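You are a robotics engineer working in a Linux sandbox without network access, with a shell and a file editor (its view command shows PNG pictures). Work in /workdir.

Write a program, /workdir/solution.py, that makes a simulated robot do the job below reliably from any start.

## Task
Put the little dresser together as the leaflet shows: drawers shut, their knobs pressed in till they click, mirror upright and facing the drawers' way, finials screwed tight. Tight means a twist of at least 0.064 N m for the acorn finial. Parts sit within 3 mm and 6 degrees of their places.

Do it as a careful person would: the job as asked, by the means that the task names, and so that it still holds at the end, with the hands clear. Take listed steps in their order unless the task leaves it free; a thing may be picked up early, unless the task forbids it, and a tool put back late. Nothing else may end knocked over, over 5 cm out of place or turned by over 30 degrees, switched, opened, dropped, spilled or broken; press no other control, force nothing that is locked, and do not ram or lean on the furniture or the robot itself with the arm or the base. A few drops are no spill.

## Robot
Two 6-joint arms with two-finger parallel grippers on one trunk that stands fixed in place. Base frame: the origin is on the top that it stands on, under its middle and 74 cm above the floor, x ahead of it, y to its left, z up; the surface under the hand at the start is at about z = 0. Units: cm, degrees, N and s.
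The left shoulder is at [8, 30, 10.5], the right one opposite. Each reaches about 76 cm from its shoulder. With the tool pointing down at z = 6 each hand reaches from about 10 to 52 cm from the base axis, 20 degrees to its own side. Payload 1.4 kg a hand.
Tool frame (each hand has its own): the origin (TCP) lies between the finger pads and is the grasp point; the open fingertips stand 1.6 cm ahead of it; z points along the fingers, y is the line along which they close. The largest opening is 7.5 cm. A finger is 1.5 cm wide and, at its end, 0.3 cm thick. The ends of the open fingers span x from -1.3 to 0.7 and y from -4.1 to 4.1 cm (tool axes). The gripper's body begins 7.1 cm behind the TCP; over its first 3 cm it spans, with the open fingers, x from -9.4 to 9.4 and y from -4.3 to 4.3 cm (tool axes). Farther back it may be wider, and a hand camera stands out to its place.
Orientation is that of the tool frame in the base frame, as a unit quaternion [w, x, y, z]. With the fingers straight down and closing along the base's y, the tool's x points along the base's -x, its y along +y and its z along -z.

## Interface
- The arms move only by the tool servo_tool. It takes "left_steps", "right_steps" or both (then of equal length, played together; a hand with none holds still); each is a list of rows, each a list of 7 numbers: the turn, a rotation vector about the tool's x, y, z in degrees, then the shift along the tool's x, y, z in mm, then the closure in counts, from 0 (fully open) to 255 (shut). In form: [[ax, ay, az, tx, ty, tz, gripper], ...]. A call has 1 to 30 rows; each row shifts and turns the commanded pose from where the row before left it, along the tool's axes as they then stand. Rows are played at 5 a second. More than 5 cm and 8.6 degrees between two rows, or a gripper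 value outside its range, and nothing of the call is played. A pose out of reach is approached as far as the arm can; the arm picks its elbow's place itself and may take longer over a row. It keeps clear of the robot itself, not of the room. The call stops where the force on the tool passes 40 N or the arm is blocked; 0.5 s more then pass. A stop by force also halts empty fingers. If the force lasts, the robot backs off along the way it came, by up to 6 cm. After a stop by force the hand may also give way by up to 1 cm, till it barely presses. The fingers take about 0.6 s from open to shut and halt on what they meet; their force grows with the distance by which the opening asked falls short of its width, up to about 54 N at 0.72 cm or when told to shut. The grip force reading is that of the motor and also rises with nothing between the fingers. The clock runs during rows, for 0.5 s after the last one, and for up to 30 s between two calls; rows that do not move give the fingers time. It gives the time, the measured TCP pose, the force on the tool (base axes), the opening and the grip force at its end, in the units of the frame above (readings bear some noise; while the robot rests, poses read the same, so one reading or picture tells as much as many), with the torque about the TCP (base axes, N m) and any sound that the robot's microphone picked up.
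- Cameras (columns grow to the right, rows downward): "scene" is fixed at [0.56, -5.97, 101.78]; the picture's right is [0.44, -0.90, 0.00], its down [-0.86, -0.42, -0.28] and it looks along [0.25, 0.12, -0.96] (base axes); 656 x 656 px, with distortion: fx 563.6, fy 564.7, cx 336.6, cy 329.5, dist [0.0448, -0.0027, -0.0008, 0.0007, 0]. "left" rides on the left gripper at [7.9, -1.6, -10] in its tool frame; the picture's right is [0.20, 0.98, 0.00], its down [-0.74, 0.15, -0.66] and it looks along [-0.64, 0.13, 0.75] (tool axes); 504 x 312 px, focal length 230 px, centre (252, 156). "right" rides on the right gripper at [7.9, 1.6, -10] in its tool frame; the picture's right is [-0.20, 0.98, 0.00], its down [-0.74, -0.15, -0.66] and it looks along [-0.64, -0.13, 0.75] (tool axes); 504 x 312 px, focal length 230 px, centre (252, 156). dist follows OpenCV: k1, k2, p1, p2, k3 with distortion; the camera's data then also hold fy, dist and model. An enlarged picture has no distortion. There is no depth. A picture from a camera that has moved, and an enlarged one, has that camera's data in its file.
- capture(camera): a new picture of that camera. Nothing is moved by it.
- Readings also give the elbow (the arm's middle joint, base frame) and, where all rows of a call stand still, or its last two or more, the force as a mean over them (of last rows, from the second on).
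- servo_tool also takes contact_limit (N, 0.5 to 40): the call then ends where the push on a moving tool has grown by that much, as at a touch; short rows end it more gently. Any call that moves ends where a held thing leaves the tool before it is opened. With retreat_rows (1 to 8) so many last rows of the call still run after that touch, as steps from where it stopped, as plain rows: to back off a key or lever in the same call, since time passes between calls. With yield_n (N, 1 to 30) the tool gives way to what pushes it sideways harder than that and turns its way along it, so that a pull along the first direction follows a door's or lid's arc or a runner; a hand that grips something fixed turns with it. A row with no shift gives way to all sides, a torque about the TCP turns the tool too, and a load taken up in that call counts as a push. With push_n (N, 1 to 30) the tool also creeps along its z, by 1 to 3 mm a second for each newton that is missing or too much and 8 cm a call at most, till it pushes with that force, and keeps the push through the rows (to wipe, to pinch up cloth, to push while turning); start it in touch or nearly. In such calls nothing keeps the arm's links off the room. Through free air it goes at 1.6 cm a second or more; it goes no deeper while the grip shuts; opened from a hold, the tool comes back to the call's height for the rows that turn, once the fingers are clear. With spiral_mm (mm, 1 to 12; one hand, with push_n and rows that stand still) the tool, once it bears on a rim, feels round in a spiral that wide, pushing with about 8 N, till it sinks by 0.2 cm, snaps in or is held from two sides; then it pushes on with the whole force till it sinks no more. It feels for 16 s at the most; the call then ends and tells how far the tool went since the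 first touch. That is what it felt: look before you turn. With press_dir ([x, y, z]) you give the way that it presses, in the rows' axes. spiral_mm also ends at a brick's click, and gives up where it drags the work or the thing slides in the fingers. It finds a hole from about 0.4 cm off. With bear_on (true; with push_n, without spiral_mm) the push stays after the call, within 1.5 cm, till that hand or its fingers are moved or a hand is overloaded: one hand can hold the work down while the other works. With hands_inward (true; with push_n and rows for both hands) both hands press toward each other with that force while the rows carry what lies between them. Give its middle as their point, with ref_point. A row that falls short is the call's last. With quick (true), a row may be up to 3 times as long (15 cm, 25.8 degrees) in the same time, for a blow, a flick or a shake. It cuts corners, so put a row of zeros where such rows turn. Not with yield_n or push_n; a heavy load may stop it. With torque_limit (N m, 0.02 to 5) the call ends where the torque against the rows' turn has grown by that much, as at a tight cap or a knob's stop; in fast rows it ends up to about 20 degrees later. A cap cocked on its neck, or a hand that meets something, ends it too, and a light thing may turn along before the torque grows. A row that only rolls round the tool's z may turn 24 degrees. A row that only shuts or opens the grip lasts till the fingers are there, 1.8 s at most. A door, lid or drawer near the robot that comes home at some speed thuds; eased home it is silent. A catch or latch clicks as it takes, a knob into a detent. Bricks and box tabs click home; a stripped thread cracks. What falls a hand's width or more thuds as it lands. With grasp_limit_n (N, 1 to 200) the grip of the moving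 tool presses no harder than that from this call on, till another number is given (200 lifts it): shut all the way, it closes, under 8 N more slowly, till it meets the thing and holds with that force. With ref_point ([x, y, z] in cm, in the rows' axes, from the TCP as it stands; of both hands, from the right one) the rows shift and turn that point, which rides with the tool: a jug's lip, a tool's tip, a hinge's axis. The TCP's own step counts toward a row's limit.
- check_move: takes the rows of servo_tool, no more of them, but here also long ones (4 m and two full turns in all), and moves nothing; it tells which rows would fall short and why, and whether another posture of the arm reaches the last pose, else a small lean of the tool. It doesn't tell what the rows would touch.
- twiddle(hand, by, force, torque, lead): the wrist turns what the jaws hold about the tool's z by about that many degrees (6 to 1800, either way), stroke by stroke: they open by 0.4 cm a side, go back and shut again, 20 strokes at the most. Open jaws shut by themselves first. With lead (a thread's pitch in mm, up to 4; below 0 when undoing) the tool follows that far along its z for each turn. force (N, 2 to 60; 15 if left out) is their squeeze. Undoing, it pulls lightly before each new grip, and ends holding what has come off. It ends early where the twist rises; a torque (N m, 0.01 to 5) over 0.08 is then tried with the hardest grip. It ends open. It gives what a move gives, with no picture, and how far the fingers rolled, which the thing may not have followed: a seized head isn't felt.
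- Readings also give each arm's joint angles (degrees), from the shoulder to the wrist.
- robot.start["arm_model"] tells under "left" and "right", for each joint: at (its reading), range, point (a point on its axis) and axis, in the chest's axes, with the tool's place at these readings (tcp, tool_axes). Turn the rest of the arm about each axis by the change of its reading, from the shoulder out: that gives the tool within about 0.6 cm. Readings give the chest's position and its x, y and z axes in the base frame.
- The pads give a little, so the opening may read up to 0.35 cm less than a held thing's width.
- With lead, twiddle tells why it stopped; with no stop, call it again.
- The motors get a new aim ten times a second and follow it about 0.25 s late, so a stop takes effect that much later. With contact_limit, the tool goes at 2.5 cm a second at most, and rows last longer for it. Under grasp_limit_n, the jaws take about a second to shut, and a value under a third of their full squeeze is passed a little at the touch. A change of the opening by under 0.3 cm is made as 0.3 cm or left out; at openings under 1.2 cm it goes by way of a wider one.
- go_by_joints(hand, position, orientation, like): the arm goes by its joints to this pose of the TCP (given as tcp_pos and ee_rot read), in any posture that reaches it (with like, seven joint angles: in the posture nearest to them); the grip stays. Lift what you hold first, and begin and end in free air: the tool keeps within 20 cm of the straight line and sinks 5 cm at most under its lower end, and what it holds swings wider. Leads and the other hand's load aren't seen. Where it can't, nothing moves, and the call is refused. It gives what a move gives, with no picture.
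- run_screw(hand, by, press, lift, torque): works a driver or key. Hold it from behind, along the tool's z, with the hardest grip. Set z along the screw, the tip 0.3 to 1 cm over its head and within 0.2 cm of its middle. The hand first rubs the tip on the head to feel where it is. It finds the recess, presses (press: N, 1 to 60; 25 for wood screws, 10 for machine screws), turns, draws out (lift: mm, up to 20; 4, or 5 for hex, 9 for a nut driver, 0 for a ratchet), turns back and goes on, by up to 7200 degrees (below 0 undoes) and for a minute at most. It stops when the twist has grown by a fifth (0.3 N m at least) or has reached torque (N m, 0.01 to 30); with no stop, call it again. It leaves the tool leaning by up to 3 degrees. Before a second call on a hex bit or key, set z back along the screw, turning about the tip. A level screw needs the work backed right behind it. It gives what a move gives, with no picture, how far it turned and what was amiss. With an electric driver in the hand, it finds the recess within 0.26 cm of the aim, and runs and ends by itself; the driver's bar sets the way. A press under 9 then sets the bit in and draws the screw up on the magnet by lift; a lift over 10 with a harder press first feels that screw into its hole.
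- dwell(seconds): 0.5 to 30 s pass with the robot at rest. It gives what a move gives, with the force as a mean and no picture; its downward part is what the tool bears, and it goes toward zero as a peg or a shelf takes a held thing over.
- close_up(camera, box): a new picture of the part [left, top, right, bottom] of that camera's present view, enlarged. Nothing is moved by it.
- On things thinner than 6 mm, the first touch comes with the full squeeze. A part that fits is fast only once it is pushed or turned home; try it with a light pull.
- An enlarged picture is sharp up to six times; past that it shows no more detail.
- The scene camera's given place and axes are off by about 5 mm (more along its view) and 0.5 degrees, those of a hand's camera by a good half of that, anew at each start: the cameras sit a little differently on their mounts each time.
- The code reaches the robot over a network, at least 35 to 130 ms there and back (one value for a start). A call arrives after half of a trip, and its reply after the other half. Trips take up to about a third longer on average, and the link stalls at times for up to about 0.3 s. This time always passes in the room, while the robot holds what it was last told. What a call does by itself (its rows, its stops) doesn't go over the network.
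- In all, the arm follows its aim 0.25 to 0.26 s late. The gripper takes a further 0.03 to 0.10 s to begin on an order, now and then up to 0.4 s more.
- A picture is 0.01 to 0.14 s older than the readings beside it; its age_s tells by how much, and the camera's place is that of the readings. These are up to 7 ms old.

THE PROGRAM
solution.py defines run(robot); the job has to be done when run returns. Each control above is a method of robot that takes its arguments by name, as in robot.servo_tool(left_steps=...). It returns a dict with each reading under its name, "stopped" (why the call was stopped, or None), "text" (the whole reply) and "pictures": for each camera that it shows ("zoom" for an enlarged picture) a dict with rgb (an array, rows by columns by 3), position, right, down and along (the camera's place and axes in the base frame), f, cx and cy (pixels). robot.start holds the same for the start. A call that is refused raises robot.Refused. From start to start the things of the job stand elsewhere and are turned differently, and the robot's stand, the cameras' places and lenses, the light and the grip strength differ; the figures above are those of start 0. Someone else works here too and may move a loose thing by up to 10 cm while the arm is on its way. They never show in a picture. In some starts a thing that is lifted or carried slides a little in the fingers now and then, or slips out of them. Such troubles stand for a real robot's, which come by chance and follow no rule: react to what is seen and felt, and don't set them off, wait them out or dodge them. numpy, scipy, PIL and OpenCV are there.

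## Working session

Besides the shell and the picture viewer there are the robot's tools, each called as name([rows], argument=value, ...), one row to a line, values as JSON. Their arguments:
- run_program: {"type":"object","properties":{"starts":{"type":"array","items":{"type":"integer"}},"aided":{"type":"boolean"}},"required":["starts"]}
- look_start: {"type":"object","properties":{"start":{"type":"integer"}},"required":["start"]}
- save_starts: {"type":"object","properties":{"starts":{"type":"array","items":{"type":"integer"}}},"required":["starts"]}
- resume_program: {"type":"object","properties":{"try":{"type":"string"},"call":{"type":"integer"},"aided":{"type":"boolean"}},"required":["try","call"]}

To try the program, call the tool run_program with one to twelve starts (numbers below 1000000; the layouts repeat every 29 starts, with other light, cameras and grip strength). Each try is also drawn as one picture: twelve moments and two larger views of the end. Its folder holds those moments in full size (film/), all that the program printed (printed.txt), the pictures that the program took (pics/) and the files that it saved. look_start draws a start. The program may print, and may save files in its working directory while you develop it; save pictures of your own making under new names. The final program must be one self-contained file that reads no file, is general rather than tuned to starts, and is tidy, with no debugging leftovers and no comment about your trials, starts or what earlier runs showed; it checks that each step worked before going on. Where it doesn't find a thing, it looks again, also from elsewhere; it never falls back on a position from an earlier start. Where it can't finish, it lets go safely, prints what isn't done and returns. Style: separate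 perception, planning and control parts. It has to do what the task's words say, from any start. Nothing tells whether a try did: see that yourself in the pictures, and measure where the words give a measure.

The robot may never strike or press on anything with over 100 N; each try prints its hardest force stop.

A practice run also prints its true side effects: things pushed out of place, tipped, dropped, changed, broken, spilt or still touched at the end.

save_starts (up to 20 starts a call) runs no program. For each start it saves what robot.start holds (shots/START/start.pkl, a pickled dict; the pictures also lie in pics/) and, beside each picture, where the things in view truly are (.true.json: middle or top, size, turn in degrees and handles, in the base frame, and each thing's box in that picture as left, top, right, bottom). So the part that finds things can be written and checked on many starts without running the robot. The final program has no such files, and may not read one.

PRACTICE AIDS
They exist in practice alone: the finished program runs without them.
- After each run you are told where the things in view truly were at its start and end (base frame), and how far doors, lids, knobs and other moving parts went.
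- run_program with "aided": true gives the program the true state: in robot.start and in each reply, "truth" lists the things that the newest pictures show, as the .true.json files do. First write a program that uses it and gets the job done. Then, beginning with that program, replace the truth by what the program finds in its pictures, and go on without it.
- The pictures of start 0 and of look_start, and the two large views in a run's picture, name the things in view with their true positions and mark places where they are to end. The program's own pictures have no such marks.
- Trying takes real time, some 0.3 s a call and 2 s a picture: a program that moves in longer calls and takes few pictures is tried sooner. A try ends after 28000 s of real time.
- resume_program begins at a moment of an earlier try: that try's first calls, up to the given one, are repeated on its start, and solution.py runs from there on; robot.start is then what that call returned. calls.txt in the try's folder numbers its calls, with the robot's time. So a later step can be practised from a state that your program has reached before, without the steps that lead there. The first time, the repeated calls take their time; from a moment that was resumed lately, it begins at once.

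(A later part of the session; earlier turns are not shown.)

```bash
cd /workdir; wc src/*.py; cat src/40_plan.py
```

```text
    17     85    552 src/00_head.py
   180    815   7083 src/10_geom.py
   103    749   5370 src/20_shapes.py
   128    991   7505 src/25_kit.py
   391   2555  21774 src/30_vision.py
   271   1597  13948 src/35_bench.py
   315   2189  17638 src/40_plan.py
   314   2643  20968 src/45_planner.py
   354   1946  18450 src/50_control.py
   432   2355  22384 src/55_skills.py
   382   1870  19020 src/60_job.py
  2887  17795 154692 total

# ======================================================================================================
# Planning: kinematics, clearances and paths
# ======================================================================================================

DOWN = pose(axes=np.diag([-1.0, 1.0, -1.0]))
JOINTS = [0, 1, 3, 4, 5, 6]
SQUARE = np.array([0.0, 0.0, 90.0, 90.0, 90.0, 0.0])
JOINT_AXES = np.array([EZ, EY, EY, EY, EX, EZ])
OPEN, PAD_GIVE = 7.5, 0.35
MAST = np.array([((-9, -5.5, 0), (5.3, 5.5, 12)), ((-30, -3, 12), (0.5, 3, 90))], float)
FINGERTIP = np.array([-0.1, 0.0, 1.7])


def tool_at(position, heading, tilt=0.0):
    """Tool pose with the fingers down, then raised by tilt toward heading. The camera is on the other side."""
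    return pose(position) @ turn(EZ, heading) @ turn(EY, -tilt) @ DOWN


class Kinematics:
    """One arm. Joint angles are counted from the square posture, about the axes JOINT_AXES."""

    def __init__(self, model, chest):
        at, points, axes = (np.array(model[key], float)[JOINTS] for key in ('at', 'point', 'axis'))
        motion, self.points, self.signs = np.eye(4), np.zeros((6, 3)), np.zeros(6)
        for i in range(6):
            self.points[i] = apply(motion, points[i]) + chest
            self.signs[i] = np.sign(motion[:3, :3] @ axes[i] @ JOINT_AXES[i])
            motion = motion @ turn_about(points[i], axes[i], SQUARE[i] - at[i])
        self.points[:, 1] = self.points[0, 1]
        self.points[4, 0] = self.points[5, 0] = self.points[3, 0]
        self.tool = pose(apply(motion, model['tcp']) + chest) @ DOWN
        self.tool[1, 3] = self.points[0, 1]
        self.limits = np.sort((np.array(model['range'], float)[JOINTS] - SQUARE[:, None]) * self.signs[:, None], 1)

    def from_readings(self, angles):
        return (np.array(angles, float)[JOINTS] - SQUARE) * self.signs

    def links(self, joints):
        """For postures (n by 6), the motion of each link from the square posture (n by 6 by 4 by 4)."""
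        joints = np.radians(np.atleast_2d(joints))
        steps = np.tile(np.eye(4), (len(joints), 6, 1, 1))
        for i, axis in enumerate(JOINT_AXES.argmax(1)):
            a, b = (axis + 1) % 3, (axis + 2) % 3
            steps[:, i, a, a] = steps[:, i, b, b] = np.cos(joints[:, i])
            steps[:, i, b, a], steps[:, i, a, b] = np.sin(joints[:, i]), -np.sin(joints[:, i])
            steps[:, i, :3, 3] = self.points[i] - steps[:, i, :3, :3] @ self.points[i]
            if i:
                steps[:, i] = steps[:, i - 1] @ steps[:, i]
        return steps

    def forward(self, joints):
        tools = self.links(joints)[:, 5] @ self.tool
        return tools if np.ndim(joints) > 1 else tools[0]

    def jacobian(self, joints):
        """Shift (cm) and turn (radians) of the tool, in base axes, for each degree of each joint."""
        links = self.links(joints)[0]
        axes = np.einsum('iab,ib->ia', links[:, :3, :3], JOINT_AXES)
        points = np.einsum('iab,ib->ia', links[:, :3, :3], self.points) + links[:, :3, 3]
        return np.radians(np.c_[np.cross(axes, (links[5] @ self.tool)[:3, 3] - points), axes].T)

    def solve(self, tools):
        """The posture for each tool pose, whatever the joint limits; NaN where it is too far."""
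        base, shoulder, elbow, pitch, wrist = self.points[:5]
        motion = np.asarray(tools) @ inverse(self.tool)
        centre = motion[..., :3, :3] @ wrist + motion[..., :3, 3] - base
        azimuth = np.arctan2(centre[..., 1], centre[..., 0])
        cos, sin = np.cos(azimuth)[..., None], np.sin(azimuth)[..., None]
        row_x = cos * motion[..., 0, :3] + sin * motion[..., 1, :3]
        row_y = cos * motion[..., 1, :3] - sin * motion[..., 0, :3]
        slope = np.arctan2(row_x[..., 2], motion[..., 2, 2])
        drop = pitch[2] - wrist[2]
        out = np.hypot(centre[..., 0], centre[..., 1]) + drop * np.sin(slope) - (shoulder - base)[0]
        up = centre[..., 2] + drop * np.cos(slope) - (shoulder - base)[2]
        upper, fore = norm(elbow - shoulder), norm(pitch - elbow)
        bend = (out ** 2 + up ** 2 - upper ** 2 - fore ** 2) / (2 * upper * fore)
        bend = np.arccos(np.where(np.abs(bend) < 1, bend, np.nan))
        lean = np.arctan2(out, up) - np.arctan2(fore * np.sin(bend), upper + fore * np.cos(bend))
        bend = bend - np.arctan2((pitch - elbow)[0], (pitch - elbow)[2])
        return wrap(np.degrees(np.stack([azimuth, lean, bend, slope - lean - bend, -np.arcsin(np.clip(row_y[..., 2], -1, 1)),
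                                         np.arctan2(row_y[..., 0], row_y[..., 1])], -1)))

    def nearest(self, tools, offset=0.0):
        """Postures within the joint limits for some tool poses. Where need be, the tool leans to keep its place."""
        tools = np.array(tools)
        for _ in range(4):
            wanted = self.solve(tools)
            joints = np.clip(wanted, self.limits[:, 0] + offset + 1.5, self.limits[:, 1] + offset - 1.5)
            if not (np.abs(joints - wanted) > 0.1).any():
                break
            tools[:, :3, :3] = self.forward(joints)[:, :3, :3]
        return joints

    def slack(self, joints):
        """Degrees left to the nearest joint limit; below zero if the posture is impossible."""
        room = np.minimum(joints - self.limits[:, 0], self.limits[:, 1] - joints).min(-1)
        return np.where(np.isnan(room), -99.0, room)


def beads(start, end, count, radius):
    return np.c_[np.linspace(start, end, count), np.full(count, radius)]


def finger_beads(gap):
    """Spheres that fill both fingers, in the tool's frame."""
    rows = []
    for z, back, count, thick in ((1.45, -0.7, 4, 0.32), (0.9, -1.25, 4, 0.42), (0.3, -1.85, 5, 0.52), (-0.4, -2.5, 5, 0.64),
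                                  (-1.2, -3.2, 5, 0.85), (-2.1, -4.1, 5, 1.2), (-3.2, -5.3, 5, 1.7), (-4.7, -8.2, 6, 2.3)):
        for side in (-1, 1):
            y = side * (gap + thick) / 2
            rows.append(beads((0.65 - thick / 2, y, z), (back + thick / 3, y, z), count, thick / 2))
    return np.vstack(rows)


def gripper_beads(gap, camera_y):
    """Spheres that fill the gripper's body and its camera, in the tool's frame."""
    width = max(3.1, gap / 2 + 1.4)
    return np.vstack([beads((-0.5, y, -6.6), (-8.3, y, -6.6), 5, 1.45) for y in np.linspace(-width, width, 5)]
                     + [beads((-4.4, 0, -10), (-4.4, 0, -13), 2, 3.6), beads((-8.4, 0, -9.5), (-8.4, 0, -9.5), 1, 2.2),
                        beads((0, 0.3 * camera_y, -11.5), (6.5, camera_y, -11.2), 5, 1.1),
                        beads((8.7, 1.1 * camera_y, -10.9), (8.7, 1.1 * camera_y, -10.9), 1, 2.1)])


def moved_beads(frames, spheres):
    """Spheres (m by 4) carried by frames (n by 4 by 4), as n by m by 4."""
    result = np.empty((len(frames), len(spheres), 4))
    result[..., :3] = spheres[:, :3] @ frames[:, :3, :3].transpose(0, 2, 1) + frames[:, None, :3, 3]
    result[..., 3] = spheres[:, 3]
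    return result


def bead_gaps(a, b):
    """Least gap between two sets of spheres, for each of n postures."""
    squares = np.sum(a[..., :3] ** 2, -1)[..., :, None] + np.sum(b[..., :3] ** 2, -1)[..., None, :]
    apart = np.sqrt(np.maximum(squares - 2 * a[..., :3] @ np.swapaxes(b[..., :3], -1, -2), 0))
    return ((apart - b[..., None, :, 3]).min(-1) - a[..., 3]).min(-1)


def box_gaps(spheres, obstacles, horizon=2.5):
    """Least gap between spheres (n by m by 4) and the obstacles, each a pose with boxes (k by low, high by 3)."""
    centres, radii = np.ascontiguousarray(spheres[..., :3].reshape(-1, 3).T), spheres[..., 3].ravel()
    gaps, reach = np.full(len(radii), horizon), radii + horizon
    for frame, boxes in obstacles:
        local = frame[:3, :3].T @ centres - (frame[:3, 3] @ frame[:3, :3])[:, None]
        low, high = boxes[:, 0].T[..., None], boxes[:, 1].T[..., None]
        near = np.flatnonzero(np.maximum(low.min(1) - local, local - high.max(1)).max(0) < reach)
        if len(near):
            beyond = np.maximum(low - local[:, None, near], local[:, None, near] - high)
            apart = np.sqrt(np.sum(np.maximum(beyond, 0) ** 2, 0)) + np.minimum(beyond.max(0), 0)
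            gaps[near] = np.minimum(gaps[near], apart.min(0) - radii[near])
    return gaps.reshape(spheres.shape[:2]).min(1, initial=horizon)


class Body:
    """The room that one arm takes up."""

    def __init__(self, kinematics, camera_y):
        self.kinematics, self.camera_y = kinematics, camera_y
        base, shoulder, elbow, pitch, wrist = kinematics.points[:5]
        self.parts = [(0, np.vstack([beads(base - 4 * EZ, base - EZ, 2, 3.9), beads(shoulder - 2 * EY, shoulder + 2 * EY, 2, 3.9)])),
                      (1, beads(shoulder + 5 * EZ, elbow - 4 * EZ, 6, 3.7)),
                      (2, np.vstack([beads(elbow, elbow + (3, 0, 5), 2, 5.2), beads(elbow + (8, 0, 6), pitch, 6, 3.8)])),
                      (3, np.vstack([beads(wrist + 4.5 * EX, wrist + 7.3 * EX, 2, 3.8), beads(wrist, pitch + (4, 0, -2), 2, 3.8)]))]

    def spheres(self, joints, gap):
        """Spheres of the arm, of the gripper's body and of the fingers, and the tool's poses."""
        links = self.kinematics.links(joints)
        tools = links[:, 5] @ self.kinematics.tool
        arm = np.concatenate([moved_beads(links[:, link], spheres) for link, spheres in self.parts], 1)
        return arm, moved_beads(tools, gripper_beads(gap, self.camera_y)), moved_beads(tools, finger_beads(gap)), tools


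class Room:
    """What one arm has to keep clear of, for a given opening and load.

    The robot guards itself by its readings, which lie offsets from the truth; guarded are the spheres that it sees."""

    def __init__(self, body, obstacles, others, gap, load, touchable, offsets, guarded):
        self.body, self.obstacles, self.others, self.gap, self.load = body, obstacles, others, gap, load
        self.touchable, self.offsets, self.guarded = touchable, offsets, guarded

    def clearance(self, joints):
        """Least gap for each posture. The arm and the gripper's body are asked for more than fingers and load."""
        joints = np.atleast_2d(joints)
        readings = joints - self.offsets.at(self.body.kinematics.forward(joints))
        slack = self.body.kinematics.slack(readings)
        result = np.minimum(slack, -1.0)
        valid = slack >= 0
        if valid.any():
            arm, gripper, fingers, tools = self.body.spheres(joints[valid], self.gap)
            if self.load is not None:
                fingers = np.concatenate([fingers, moved_beads(tools, self.load)], 1)
            hand, bulk = np.concatenate([gripper, fingers[:, ::3]], 1), np.concatenate([arm[:, 4:], gripper], 1)
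            result[valid] = np.min([box_gaps(bulk, self.obstacles + self.touchable) - 0.3, box_gaps(fingers, self.obstacles),
                                    bead_gaps(hand, arm[:, :10]) + 0.3,
                                    bead_gaps(np.concatenate([arm, hand], 1), self.others) - 0.3], 0)
            valid &= result > 0
        if valid.any():
            read = np.concatenate(self.body.spheres(readings[valid], self.gap)[:2], 1)
            gaps = np.minimum(bead_gaps(read, self.guarded) - 0.5, box_gaps(read, [(np.eye(4), MAST)]) - 0.3)
            result[valid] = np.minimum(result[valid], 1.0 + 1.5 * gaps)
        return result

    def roughly(self, joints):
        """A quick upper limit to the clearance, from the far corners of the gripper alone."""
        corners = np.array([(0, 0, 1.3, 0.3), (8.7, self.body.camera_y, -10.9, 2.0), (-8.3, 0, -6.6, 1.4), (-4.4, 0, -19, 3.5)])
        spheres = moved_beads(self.body.kinematics.forward(joints), corners)
        return np.minimum(box_gaps(spheres, self.obstacles), bead_gaps(spheres, self.others[::2]))

    def between(self, a, b, step=1.2):
        """Postures on the straight way through joint space, about a step (cm) apart."""
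        count = int(np.abs(b - a) @ [0.8, 0.8, 0.6, 0.5, 0.35, 0.2] / step / 1.4) + 2
        return np.linspace(a, b, count)

    def passable(self, a, b, margin):
        postures = self.between(a, b)
        return all(len(part) == 0 or self.clearance(part).min() >= margin for part in (postures[3::6], postures))

    def path(self, start, goal, margin):
        """Postures that lead from start to goal by straight moves with a margin all round, or None."""
        lines = []
        for end in (start, goal):
            way_out = self.way_out(end, margin)
            if way_out is None:
                return None
            lines.append([end] + list(self._line(end, np.linspace(0, 1, int(norm(way_out) + 1.99))[1:, None] * way_out)))
        middle = self._search(lines[0][-1], lines[1][-1], margin - 0.05)
        return None if middle is None else lines[0][:-1] + middle + lines[1][-2::-1]

    def _line(self, joints, shifts):
        kinematics = self.body.kinematics
        tools = np.tile(kinematics.forward(joints), (len(shifts), 1, 1))
        tools[:, :3, 3] += shifts
        return kinematics.nearest(tools, self.offsets.at(tools))

    def way_out(self, joints, margin, least=0.0, sideways=True):
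        """A short straight shift of the tool from a tight place to one with the margin, or None."""
        here = self.clearance(joints)[0]
        if here >= margin and not least:
            return np.zeros(3)
        back = -self.body.kinematics.forward(joints)[:3, 2]
        directions = [back, EZ, unit(back + EZ)] + [unit(EZ * up + flat(0, 0, 0, a)[:3, 0]) for up in (1, 0) for a in range(0, 360, 45)]
        lengths, best = np.arange(0.5, 9, 0.5), (np.inf, None)
        for index, direction in enumerate(directions):
            if index == 3 and (best[0] < 8 or not sideways):
                break
            gaps = self.clearance(self._line(joints, lengths[:, None] * direction))
            free = (gaps >= margin) & (lengths >= least)
            if free.any():
                end = int(np.argmax(free))
                cost = np.sum(np.maximum(margin - gaps[:end], 0)) + 30 * max(0, min(here, 0.5) - gaps[:end + 1].min())
                if cost < best[0]:
                    best = cost, direction * lengths[end]
        return best[1]

    def retreat(self, joints, least):
        """The shift that draws the fingers off a thing, backward or upward."""
        backs = (self.way_out(joints, margin, least, False) for margin in (1.6, 0.8, 0.1))
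        return next((back for back in backs if back is not None), -4 * self.body.kinematics.forward(joints)[:3, 2])

    def _search(self, start, goal, margin):
        if self.passable(start, goal, margin):
            return [start, goal]
        detours = [[self._line(end, [rise * EZ])[0] for end in (start, goal)] for rise in (4, 8, 12, 17)]
        detours += [[end + share * np.array([0, -14, -12, -10, 0, 0]) for end in (start, goal)] for share in (0.5, 1.0)]
        for first, second in detours + list(itertools.product(*zip(*detours[1::2]))):
            way = [start, first, second, goal]
            if self.clearance([first, second]).min() >= margin and all(self.passable(a, b, margin) for a, b in zip(way, way[1:])):
                return self._shortened(way, margin)
        random = np.random.default_rng(0)
        low = np.minimum(start, goal) - [25, 30, 30, 35, 25, 30]
        high = np.maximum(start, goal) + [25, 15, 15, 10, 25, 30]
        trees = [[[start]], [[goal]]]
        for count in range(300):
            grown, other = trees[count % 2], trees[1 - count % 2]
            aim = random.uniform(low, high)
            branch = min(grown, key=lambda way: norm(way[-1] - aim))
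            postures = self.between(branch[-1], aim)[1:]
            blocked = np.flatnonzero(self.clearance(postures) < margin + 0.1)
            reached = blocked[0] - 2 if len(blocked) else len(postures) - 1
            if reached < 0:
                continue
            grown.append(branch + [postures[reached]])
            partner = min(other, key=lambda way: norm(way[-1] - postures[reached]))
            if self.passable(postures[reached], partner[-1], margin):
                way = grown[-1] + partner[::-1]
                return self._shortened(way[::-1] if count % 2 else way, margin)
        return None

    def _shortened(self, way, margin):
        result, index = [way[0]], 0
        while index < len(way) - 1:
            index = next(k for k in range(len(way) - 1, index, -1) if k == index + 1 or self.passable(way[index], way[k], margin))
            result.append(way[index])
        return result


def paced(kinematics, way, pace):
    """Postures, one for each row, along a way through joint space; they slow down at its corners and its ends."""
    steps = np.diff(way, axis=0)
    ways = unit(steps)
    corners = [0] + [i + 1 for i in range(len(steps) - 1) if ways[i] @ ways[i + 1] < 0.85] + [len(steps)]
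    rows = []
    for first, last in zip(corners, corners[1:]):
        dense = np.vstack([way[first]] + [np.linspace(way[i], way[i + 1], 4)[1:] for i in range(first, last)])
        tools = kinematics.forward(dense)
        cosines = (np.einsum('nab,nab->n', tools[1:, :3, :3], tools[:-1, :3, :3]) - 1) / 2
        lengths = np.max([np.linalg.norm(np.diff(tools[:, :3, 3], axis=0), axis=1) / 3.2,
                          np.degrees(np.arccos(np.clip(cosines, -1, 1))) / 6.0, np.abs(np.diff(dense, axis=0)).max(1) / 6.0], 0)
        total = np.r_[0, np.cumsum(lengths + 1e-9)]
        times = np.linspace(0, 1, int(total[-1] / pace) + 3)[1:]
        marks = total[-1] * (0.3 * times + 0.7 * times ** 2 * (3 - 2 * times))
        rows += list(np.column_stack([np.interp(marks, total, column) for column in dense.T]))
    return np.array(rows)
```

```bash
cd /workdir; cat src/45_planner.py
```

```text
LIFT = 3.2
REST = np.array([0.0, -28.0, 22.0, -24.0, 0.0, 0.0])

# The table, the arms' foot plates and the wall in the base frame; what stands behind the board in its frame.
FURNITURE = np.vstack([MAST, [((-30, -90, -9), (110, 90, 0)), ((1, 20, 0), (9.5, 40, 0.5)), ((1, -40, 0), (9.5, -20, 0.5)),
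                              ((-30, 45, 0), (110, 90, 90))]])
BACKDROP = np.array([((-50, 15.8, 0), (-10, 40, 11.5))]
                    + [((-12, 15.8 + step, 0), (48, 40, 2.67 * (step + 1))) for step in range(10)], float)
# The room in which the hung mirror's lower half swings, in the chest's frame.
MIRROR_SWING = np.array([((-6.7, -0.3, CHEST_TOP), (6.7, 4.5, 14.0)), ((-6.7, 0.6, 14.0), (6.7, 3.6, 17.0))])


class Choice:
    """A hand, a grip, and the part's poses when it is taken and when it is let go."""

    def __init__(self, score, hand, grip, start, end):
        self.score, self.hand, self.grip, self.start, self.end = score, hand, grip, start, end


def best_of(choices):
    return max(choices, key=lambda choice: choice.score, default=None)


class Planner:
    """Chooses grips, viewpoints and routes among the things on the bench."""

    SPARE = 1.4

    def __init__(self, bench):
        self.bench, self.hands = bench, bench.link.hands

    def obstacles(self, without=()):
        bench, held = self.bench, [hand.load for hand in self.hands]
        found = [(np.eye(4), FURNITURE), (bench.board.pose, BACKDROP)]
        if not bench.chest.known:
            found.append((bench.board.pose, np.array([((-18, -17, 0), (18, 15, 9.5))], float)))
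        if bench.mirror.parent is bench.chest and bench.mirror not in without:
            found.append((bench.chest.pose, MIRROR_SWING))
        return found + [(part.pose, part.kind.boxes) for part in bench.known() if part not in without and part not in held]

    def room(self, hand, gap=None, without=(), touchable=(), alone=False):
        """The room for a hand as it is now. With alone, it is empty and the other arm is taken to be at rest."""
        resting = np.concatenate(hand.other.body.spheres(REST[None], 4.0)[:2], 1)[0]
        others, guarded = (resting, resting) if alone else (hand.other.bulk(), hand.other.as_read())
        load = None if alone or not hand.load else moved_beads(hand.load.local[None], hand.load.kind.beads)[0]
        return Room(hand.body, self.obstacles(tuple(without) + tuple(touchable)), others, hand.gap if gap is None else gap,
                    load, [(part.pose, part.kind.boxes) for part in touchable], hand.offsets, guarded)

    def rate(self, hand, part, grips, frames, present=False, ample=0.6):
        """How well each grip suits each of some poses of the part; below zero, not at all. Present, it lies there now."""
        tools = np.array(frames)[None] @ np.array([grip.tool for grip in grips]).reshape(-1, 1, 4, 4)
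        joints, slack = hand.kinematics.solve(tools), hand.slack(tools)
        widths = np.broadcast_to(np.array([grip.width for grip in grips])[:, None], slack.shape)
        scores = np.full(slack.shape, -99.0)
        for width in np.unique(widths):
            chosen = (widths == width) & (slack > 3) & (tools[..., 2, 2] < 0.1)
            if chosen.any():
                room = self.room(hand, width + self.SPARE, alone=True, without=[part] * (not present or part.kind.turned))
                gaps = room.clearance(joints[chosen])
                if present:
                    fingers = moved_beads(tools[chosen], finger_beads(width - PAD_GIVE))
                    gaps = np.minimum(gaps, box_gaps(fingers, self.obstacles([part])))
                scores[chosen] = np.where(gaps > ample / 10, 3 + 0.6 * np.minimum(gaps / ample, 1) + np.minimum(slack[chosen], 15) / 30, -99)
        far = np.linalg.norm(tools[..., :2, 3] - hand.kinematics.points[0, :2], axis=-1)
        return scores - part.kind.turned * tools[..., 2, 1] ** 2 - 0.15 * (1 + tools[..., 2, 2]) - far / 60

    @staticmethod
    def spun(part, frame, lying):
        """The poses that are as good as a given one. A turned part that lies is taken from its sides."""
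        if not part.kind.turned:
            return [frame]
        if not lying or abs(frame[2, 2]) > 0.9:
            return [frame @ turn(EZ, spin) for spin in range(0, 360, 15)]
        level = np.degrees(np.arctan2(frame[2, 1], frame[2, 0]))
        return [frame @ turn(EZ, level + half + lean) for half in (0, 180) for lean in (0, -15, 15, -30, 30)]

    def takings(self, hand, part, grips, start=None):
        """Those grips with which a hand can take and lift a part where it lies, or at a start; with their scores and poses."""
        starts = self.spun(part, part.pose if start is None else start, True)
        scores = self.rate(hand, part, grips, starts, start is None)
        usable = np.flatnonzero(scores.max(1) > 0)
        lifted = self.rate(hand, part, [grips[i] for i in usable], [shift(z=LIFT + 0.6) @ frame for frame in starts], ample=1.6)
        return {grips[i]: (row.max(), starts[row.argmax()]) for i, row in zip(usable, np.minimum(scores[usable], lifted)) if row.max() > 0}

    def endings(self, hand, part, grips, ends, setting_down=False):
        """Each of the grips that suits all of some poses of a part, with its score and the last of those poses."""
        variants = [self.spun(part, end, setting_down) for end in ends]
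        total = np.min([self.rate(hand, part, grips, frames) for frames in variants], 0)
        return [(grips[index], total[index, variant], variants[-1][variant]) for index, variant in zip(*np.nonzero(total > 0))]

    @staticmethod
    def paired(hand, takings, endings, liking=None):
        """Choices that join a taking with an ending. Liking rates the tool's last pose; far below zero, it rules it out."""
        choices = [Choice(score + takings[grip][0] - grip.cost + (liking(end @ grip.tool) if liking else 0), hand, grip, takings[grip][1], end)
                   for grip, score, end in endings if grip in takings]
        return [choice for choice in choices if choice.score > -9]

    def choose(self, part, ends, hands, liking=None):
        """The best way to take a part from where it lies through other poses, if any, with one grip; or None."""
        choices = []
        for hand in hands:
            takings = self.takings(hand, part, part.kind.grips)
            endings = self.endings(hand, part, list(takings), ends) if ends else [(grip, *found) for grip, found in takings.items()]
            choices += self.paired(hand, takings, endings, liking)
        return best_of(choices)

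    def pick_corner(self, hand, seat):
        """Lets that corner of a held part lead which suits the arm best."""
        def ease(lean):
            seat.lean = lean
            tool = seat.tool(seat.depth + 0.6, 1, 1)
            return hand.slack(tool) + 5 * min(room.clearance(hand.kinematics.solve(tool))[0], 1)

        room = self.room(hand, alone=True)
        seat.lean = max([seat.lean * (a, b, 1) for a in (1, -1) for b in (1, -1)], key=ease)

    def go_on(self, hand, ends, liking=None, setting_down=False):
        """The best way for a hand to bring its load through some poses with the grip that it has; or None."""
        grip = copy.copy(hand.load.kind.grips[0])
        grip.tool, grip.width = inverse(hand.load.local), hand.gap + 0.1
        return best_of(self.paired(hand, {grip: (0, None)}, self.endings(hand, hand.load, [grip], ends, setting_down), liking))

    def drop_off(self, hand):
        """Where a hand can set its load down with the grip that it has; or None."""
        for places in self.places(hand.load):
            choice = best_of(filter(None, (self.go_on(hand, [shift(z=3) @ place, place], None, True) for place in places)))
            if choice:
                return choice.end
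        return None

    def swing(self, hand, finial, gap):
        """The widest clockwise swing of a hand about a finial, as poses of the tool about the middle of its head."""
        room, head, best = self.room(hand, gap, without=[finial], alone=True), apply(finial.pose, finial.kind.head), []
        for tilt in (45, 52, 60):
            poses = np.array([turn(EZ, -spin) @ Grip(np.zeros(3), EY, -tilt, 1.0, 0, 0).tool for spin in range(0, 360, 5)])
            joints = hand.kinematics.solve(pose(head) @ poses)
            free = (hand.slack(pose(head) @ poses) > 7) & (np.abs(joints[:, 4]) < 70)
            free[free] = room.clearance(joints[free]) > 0.3
            for start in np.flatnonzero(free & ~np.roll(free, 1)):
                best = max(best, list(np.roll(poses, -start, 0)[:np.argmin(np.roll(free, -start))]), key=len)
        return best

    def places(self, part, zones=()):
        """Lists of poses in which a part can be set down outside some zones: in its holders, then on each open spot."""
        bench, kind = self.bench, part.kind
        others = [(other.pose, other.kind.boxes) for other in bench.known() if other not in (part, bench.board)]
        spots = sorted(itertools.product((0, -6, 6, -13, 13, -20, 20, -27, 27, -33, 33), (-12.5, -7, -1, 5, 11)),
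                       key=lambda spot: abs(spot[0]) + 0.6 * spot[1])
        groups = [([home for other, home, *_ in KIT if other is kind and kind is not POST], 0.5, others)]
        groups += [([shift(x, y, BOARD_TOP) @ attitude for attitude in kind.headings(45)], 2.4,
                    others + [(bench.board.pose, BOARD.boxes[1:])]) for x, y in spots]
        for homes, margin, obstacles in groups:
            frames = bench.board.pose @ np.reshape(homes, (-1, 4, 4))
            spheres = moved_beads(frames, kind.beads)
            free = (box_gaps(spheres, obstacles) > margin) & (box_gaps(spheres, zones) > 0) & bench.support(spheres[..., :3]).all(1)
            yield [frame for frame in frames[free] if np.max(distance(frame, part.pose) / np.array([1, 20])) > 1]

    def station(self, part, ends=None, hands=(), liking=None, zones=()):
        """How to move a part to a place outside some zones, from which one of some hands can bring it to its ends; or None."""
        kind = part.kind
        here = {hand: self.takings(hand, part, kind.grips + kind.rough_grips) for hand in self.hands}
        there = {hand: self.endings(hand, part, kind.grips, ends) for hand in hands}
        for places in self.places(part, zones) if any(here.values()) else []:
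            choices = []
            for place in places:
                first = best_of(choice for hand, takings in here.items() for choice in self.paired(
                    hand, takings, self.endings(hand, part, list(takings), [shift(z=3) @ place, place], True)))
                second = first and best_of(choice for hand, endings in there.items() for choice in self.paired(
                    hand, self.takings(hand, part, list({ending[0]: 0 for ending in endings}), place), endings, liking))
                if second or first and not hands:
                    first.score += second.score if second else 0
                    choices.append(first)
            if choices:
                return best_of(choices)
        return None

    def sweep(self, part):
        """A hand, and two poses of its shut fingers that push a lying finial to where it is easier to take; or None."""
        turns = np.array([tool_at((0, 0, 0), heading, tilt) @ turn(EZ, roll) @ pose(-FINGERTIP)
                          for heading in range(0, 360, 20) for tilt in range(0, 41, 10) for roll in range(0, 360, 30)])
        best = (0, None)
        for hand, way in itertools.product(self.hands, [turn(EZ, yaw)[:3, 0] for yaw in range(0, 360, 30)]):
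            track = np.c_[part.middle + np.outer(np.arange(1, 6), way), np.full(5, 0.9)]
            places = [part.middle + along * way - 0.45 * EZ for along in (-2.8, -0.8, 1.2, 3.2)]
            tools = np.array([pose(place) @ turns for place in places + [places[0] + 2 * EZ, places[2] + 2 * EZ]])
            tools, room = tools[:, hand.slack(tools).min(0) > 4], self.room(hand, 0.0, without=[part], alone=True)
            if tools.size and box_gaps(track[None], room.obstacles)[0] > 0 and bead_gaps(track, hand.spheres()[0][:2]) > 0:
                gaps = np.array([room.clearance(joints) for joints in hand.kinematics.solve(tools)])
                scores = (gaps.min(0) > 0.15) * (1 + gaps[4:].min(0))
                if scores.max() > 0:
                    grips = sum(len(self.takings(taker, part, part.kind.grips, pose(5 * way) @ part.pose)) for taker in self.hands)
                    best = max(best, (scores.max() + np.log1p(grips), (hand, tools[[0, 3], scores.argmax()])), key=lambda entry: entry[0])
        return best[1]

    def vantage(self, hand, points, spheres=np.zeros((2, 0, 4)), **wishes):
        """A posture, clear of some spheres, from which a hand's camera sees some points; or None."""
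        target, kinematics = np.mean(points, 0), hand.kinematics
        bearing = np.degrees(np.arctan2(*(target - kinematics.points[0])[1::-1]))
        turns = np.array([turn(EZ, bearing + heading) @ turn(EX, lean) @ tool_at((0, 0, 0), 0, tilt)
                          for heading in range(-120, 121, 15) for lean in (-30, 0, 30) for tilt in range(-30, 61, 15)])
        spots = apply(hand.camera.local, [far * unit((right, down, 1)) for far in (18, 22, 27, 34)
                                          for right in (-0.5, 0, 0.5) for down in (-0.38, -0.15)])
        tools = np.repeat(turns, len(spots), 0)
        tools[:, :3, 3] = target - np.einsum('nab,mb->nma', turns[:, :3, :3], spots).reshape(-1, 3)
        joints = np.vstack([hand.posture, kinematics.solve(tools)])
        moves = np.abs(joints - hand.posture).max(1)
        return self._best_view(hand, self.room(hand), joints, 0.15 * (moves < 0.1) - moves / 300, points, spheres, **wishes)

    def brace(self, hand, seat, spheres, blind=2.0, across=None):
        """A posture in which a hand's shut fingers bear on the chest's top and its camera sees a seat.

        For a seat in the front, the fingers stand behind it, so that a push there cannot turn the chest."""
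        chest, frontal = self.bench.chest, abs(seat.way_in[2]) < 0.5
        line = apply(inverse(chest.pose), seat.entry)[0] * frontal
        spots = [(line + aside, y, CHEST_TOP) for aside in (0, -2.5, 2.5, -5, 5, -8, 8, -10, 10) for y in (-3.5, -1.5, 0.3, 3.4, 4.5)
                 if abs(line + aside) < (10.5 if y < -1 or y > 4 else 6) and (frontal or y < -1)]
        turns = [turn(EZ, heading) @ turn(EX, lean) @ tool_at((0, 0, 0), 0, tilt) for heading in range(0, 360, 15)
                 for lean in range(-30, 31, 10) for tilt in range(-30, 31, 10)]
        tools = np.array([chest.pose @ pose(spot) @ turned @ pose(-FINGERTIP) for spot in spots for turned in turns])
        joints = hand.kinematics.solve(tools)
        scores = -0.3 * frontal * np.repeat(np.abs(np.array(spots)[:, 0] - line), len(turns)) - 4 * (1 + tools[:, 2, 2])
        scores[hand.slack(tools) < 9] = np.nan
        room, spheres = self.room(hand, 0.0, touchable=[chest]), (spheres[0], spheres[1] + (0, 0, 0, 1.0))
        return self._best_view(hand, room, joints, scores, seat.landmarks(), spheres, across, seat.way_in if frontal else None, blind)

    def _best_view(self, hand, room, joints, scores, points, spheres, across=None, toward=None, blind=9.0):
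        """Of some postures with their scores, the free one with the best view of some points.

        The view is better near, at right angles to across and along toward. Blind is the cost of none at all."""
        points, kinematics = np.asarray(points), hand.kinematics
        room.others, room.guarded = np.vstack([room.others, spheres[0]]), np.vstack([room.guarded, spheres[1]])
        usable = (kinematics.slack(joints) > 3) & (np.abs(joints[:, 0]) < 100) & (joints[:, 1] > -35) & np.isfinite(scores)
        usable[usable] = room.roughly(joints[usable]) > 1.8
        joints, scores = joints[usable], scores[usable]
        tools = kinematics.forward(joints)
        cameras = tools @ hand.camera.local
        rays = points.mean(0) - cameras[:, :3, 3]
        far, rays = np.linalg.norm(rays, axis=1), unit(rays)
        right, down, ahead = np.einsum('nab,nma->bnm', cameras[:, :3, :3], points - cameras[:, None, :3, 3])
        outside = (np.abs(right) > 0.8 * ahead) | (np.abs(down + 0.2 * ahead) > 0.36 * ahead)
        scores = scores - far / 14 - blind * outside.mean(1)
        scores += (0 if across is None else -1.5 * (rays @ unit(across)) ** 2) + (0 if toward is None else 1.5 * rays @ unit(toward))
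        order, best = np.argsort(-scores)[:1500], (-np.inf, None)
        screens, fingers = np.vstack([*hand.other.spheres(), spheres[0]]), finger_beads(room.gap)
        for batch in np.array_split(order, len(order) // 80 + 1):
            if len(batch) and scores[batch[0]] > best[0]:
                for index in batch[room.clearance(joints[batch]) > 1.6][::2]:
                    if scores[index] > best[0]:
                        hiding = np.vstack([screens, moved_beads(tools[index, None], fingers)[0]])
                        best = max(best, (scores[index] + 2.5 * (self._seen(cameras[index, :3, 3], points, hiding) - 1), index))
        return None if best[1] is None else joints[best[1]]

    def _seen(self, eye, points, screens):
        """The share of the points that nothing hides from an eye."""
        far, rays = np.linalg.norm(points - eye, axis=1), unit(points - eye)
        standing = [part for part in self.bench.known() if part not in [hand.load for hand in self.hands]]
        return np.mean(np.minimum(cast(standing, eye, rays)[0] + 0.5, screened(screens, eye, rays)) > far)

    def work_zones(self, route):
        """The room that the chest sweeps along a route, and that the hands need round it at the end."""
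        frames = [self.bench.chest.pose] + route
        return [(frame, np.array([((-12.3, -6.6, -1), (12.3, 6.6, 9))])) for frame in frames[::2]] + [
            (frames[-1], np.array([((-14.5, -17.5, -1), (14.5, 8.5, 9))]))]

    def chest_route(self):
        """Poses that lead the chest, clear of the kit, to where both arms can work on it; none if it is there."""
        bench, board = self.bench, self.bench.board.pose
        local = inverse(board) @ bench.chest.pose
        now = np.r_[local[:2, 3], yaw_of(local)]
        ahead = float(np.clip(apply(inverse(board), (35, board[1, 3], 0))[1], -3, 7))
        outline = np.array([(x, y, 1.5, 0) for x in np.linspace(-11.4, 11.4, 17) for y in np.linspace(-5.7, 5.7, 9)
                            if abs(x) > 11 or abs(y) > 5.5])
        obstacles = [(part.pose, part.kind.boxes) for part in bench.known() if bench.board in part.chain()]

        def frames(states):
            return np.array([board @ flat(x, y, BOARD_TOP, yaw) for x, y, yaw in states])

        def leg(a, b):
            return list(np.linspace(a, b, int(max(norm(b[:2] - a[:2]) / 0.7, abs(b[2] - a[2]) / 4)) + 2)[1:])

        def cramped(states):
            return 10 * np.sum(1.2 - box_gaps(moved_beads(frames(states), outline), obstacles, 1.2))

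        def unhandy(state):
            return 0.3 * abs(state[0]) + cramped([state])

        goal = min((np.array([x, ahead, 0.0]) for x in (0, -1, -2, -3)), key=unhandy)
        if abs(now[2]) < 6 and abs(now[0] - goal[0]) < 2 and -0.8 < now[1] - goal[1] < 2 and unhandy(now) < unhandy(goal) + 1.5:
            return []
        routes = []
        for yaw in {0.0, 360.0 * np.sign(now[2]) * (abs(now[2]) > 140)}:
            for x, y in itertools.product((-3, -1.5, 0, 1.5), (-3, 0, 3)):
                for share in (0.0, 0.4):
                    marks = [now, np.r_[x, y, now[2] + share * (yaw - now[2]) / 2], np.r_[x, y, yaw - share * (yaw - now[2]) / 2],
                             np.r_[goal[:2], yaw]]
                    routes.append(sum((leg(a, b) for a, b in zip(marks, marks[1:])), []))
            routes.append(leg(now, np.r_[goal[:2], yaw]))
        return list(frames(min(routes, key=lambda states: len(states) + 2 * cramped(states[::2]))))

    def drag(self, route):
        """The hand and grip that can lead the chest farthest along a route, with the poses that it reaches."""
        chest, best = self.bench.chest, (0, None)
        grips = [grip for grip in chest.kind.grips if grip.tool[2, 2] < -0.999 and grip.tool[2, 3] > 9.3]
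        for hand, grip in itertools.product(self.hands, grips):
            tools = np.array([chest.pose] + route) @ grip.tool
            gaps = self.room(hand, grip.width + self.SPARE, without=[chest], alone=True).clearance(hand.kinematics.solve(tools))
            slack = hand.slack(tools)
            count = int(np.argmin(np.r_[(gaps > 1.0) & (slack > 5), False])) - 1
            score = count + min(gaps[:count + 1].min(initial=9), 3) / 6 + min(slack[:count + 1].min(initial=40), 40) / 80
            if count > 0 and score > best[0]:
                best = score, Choice(score, hand, grip, chest.pose, route[:count])
        return best[1]
```

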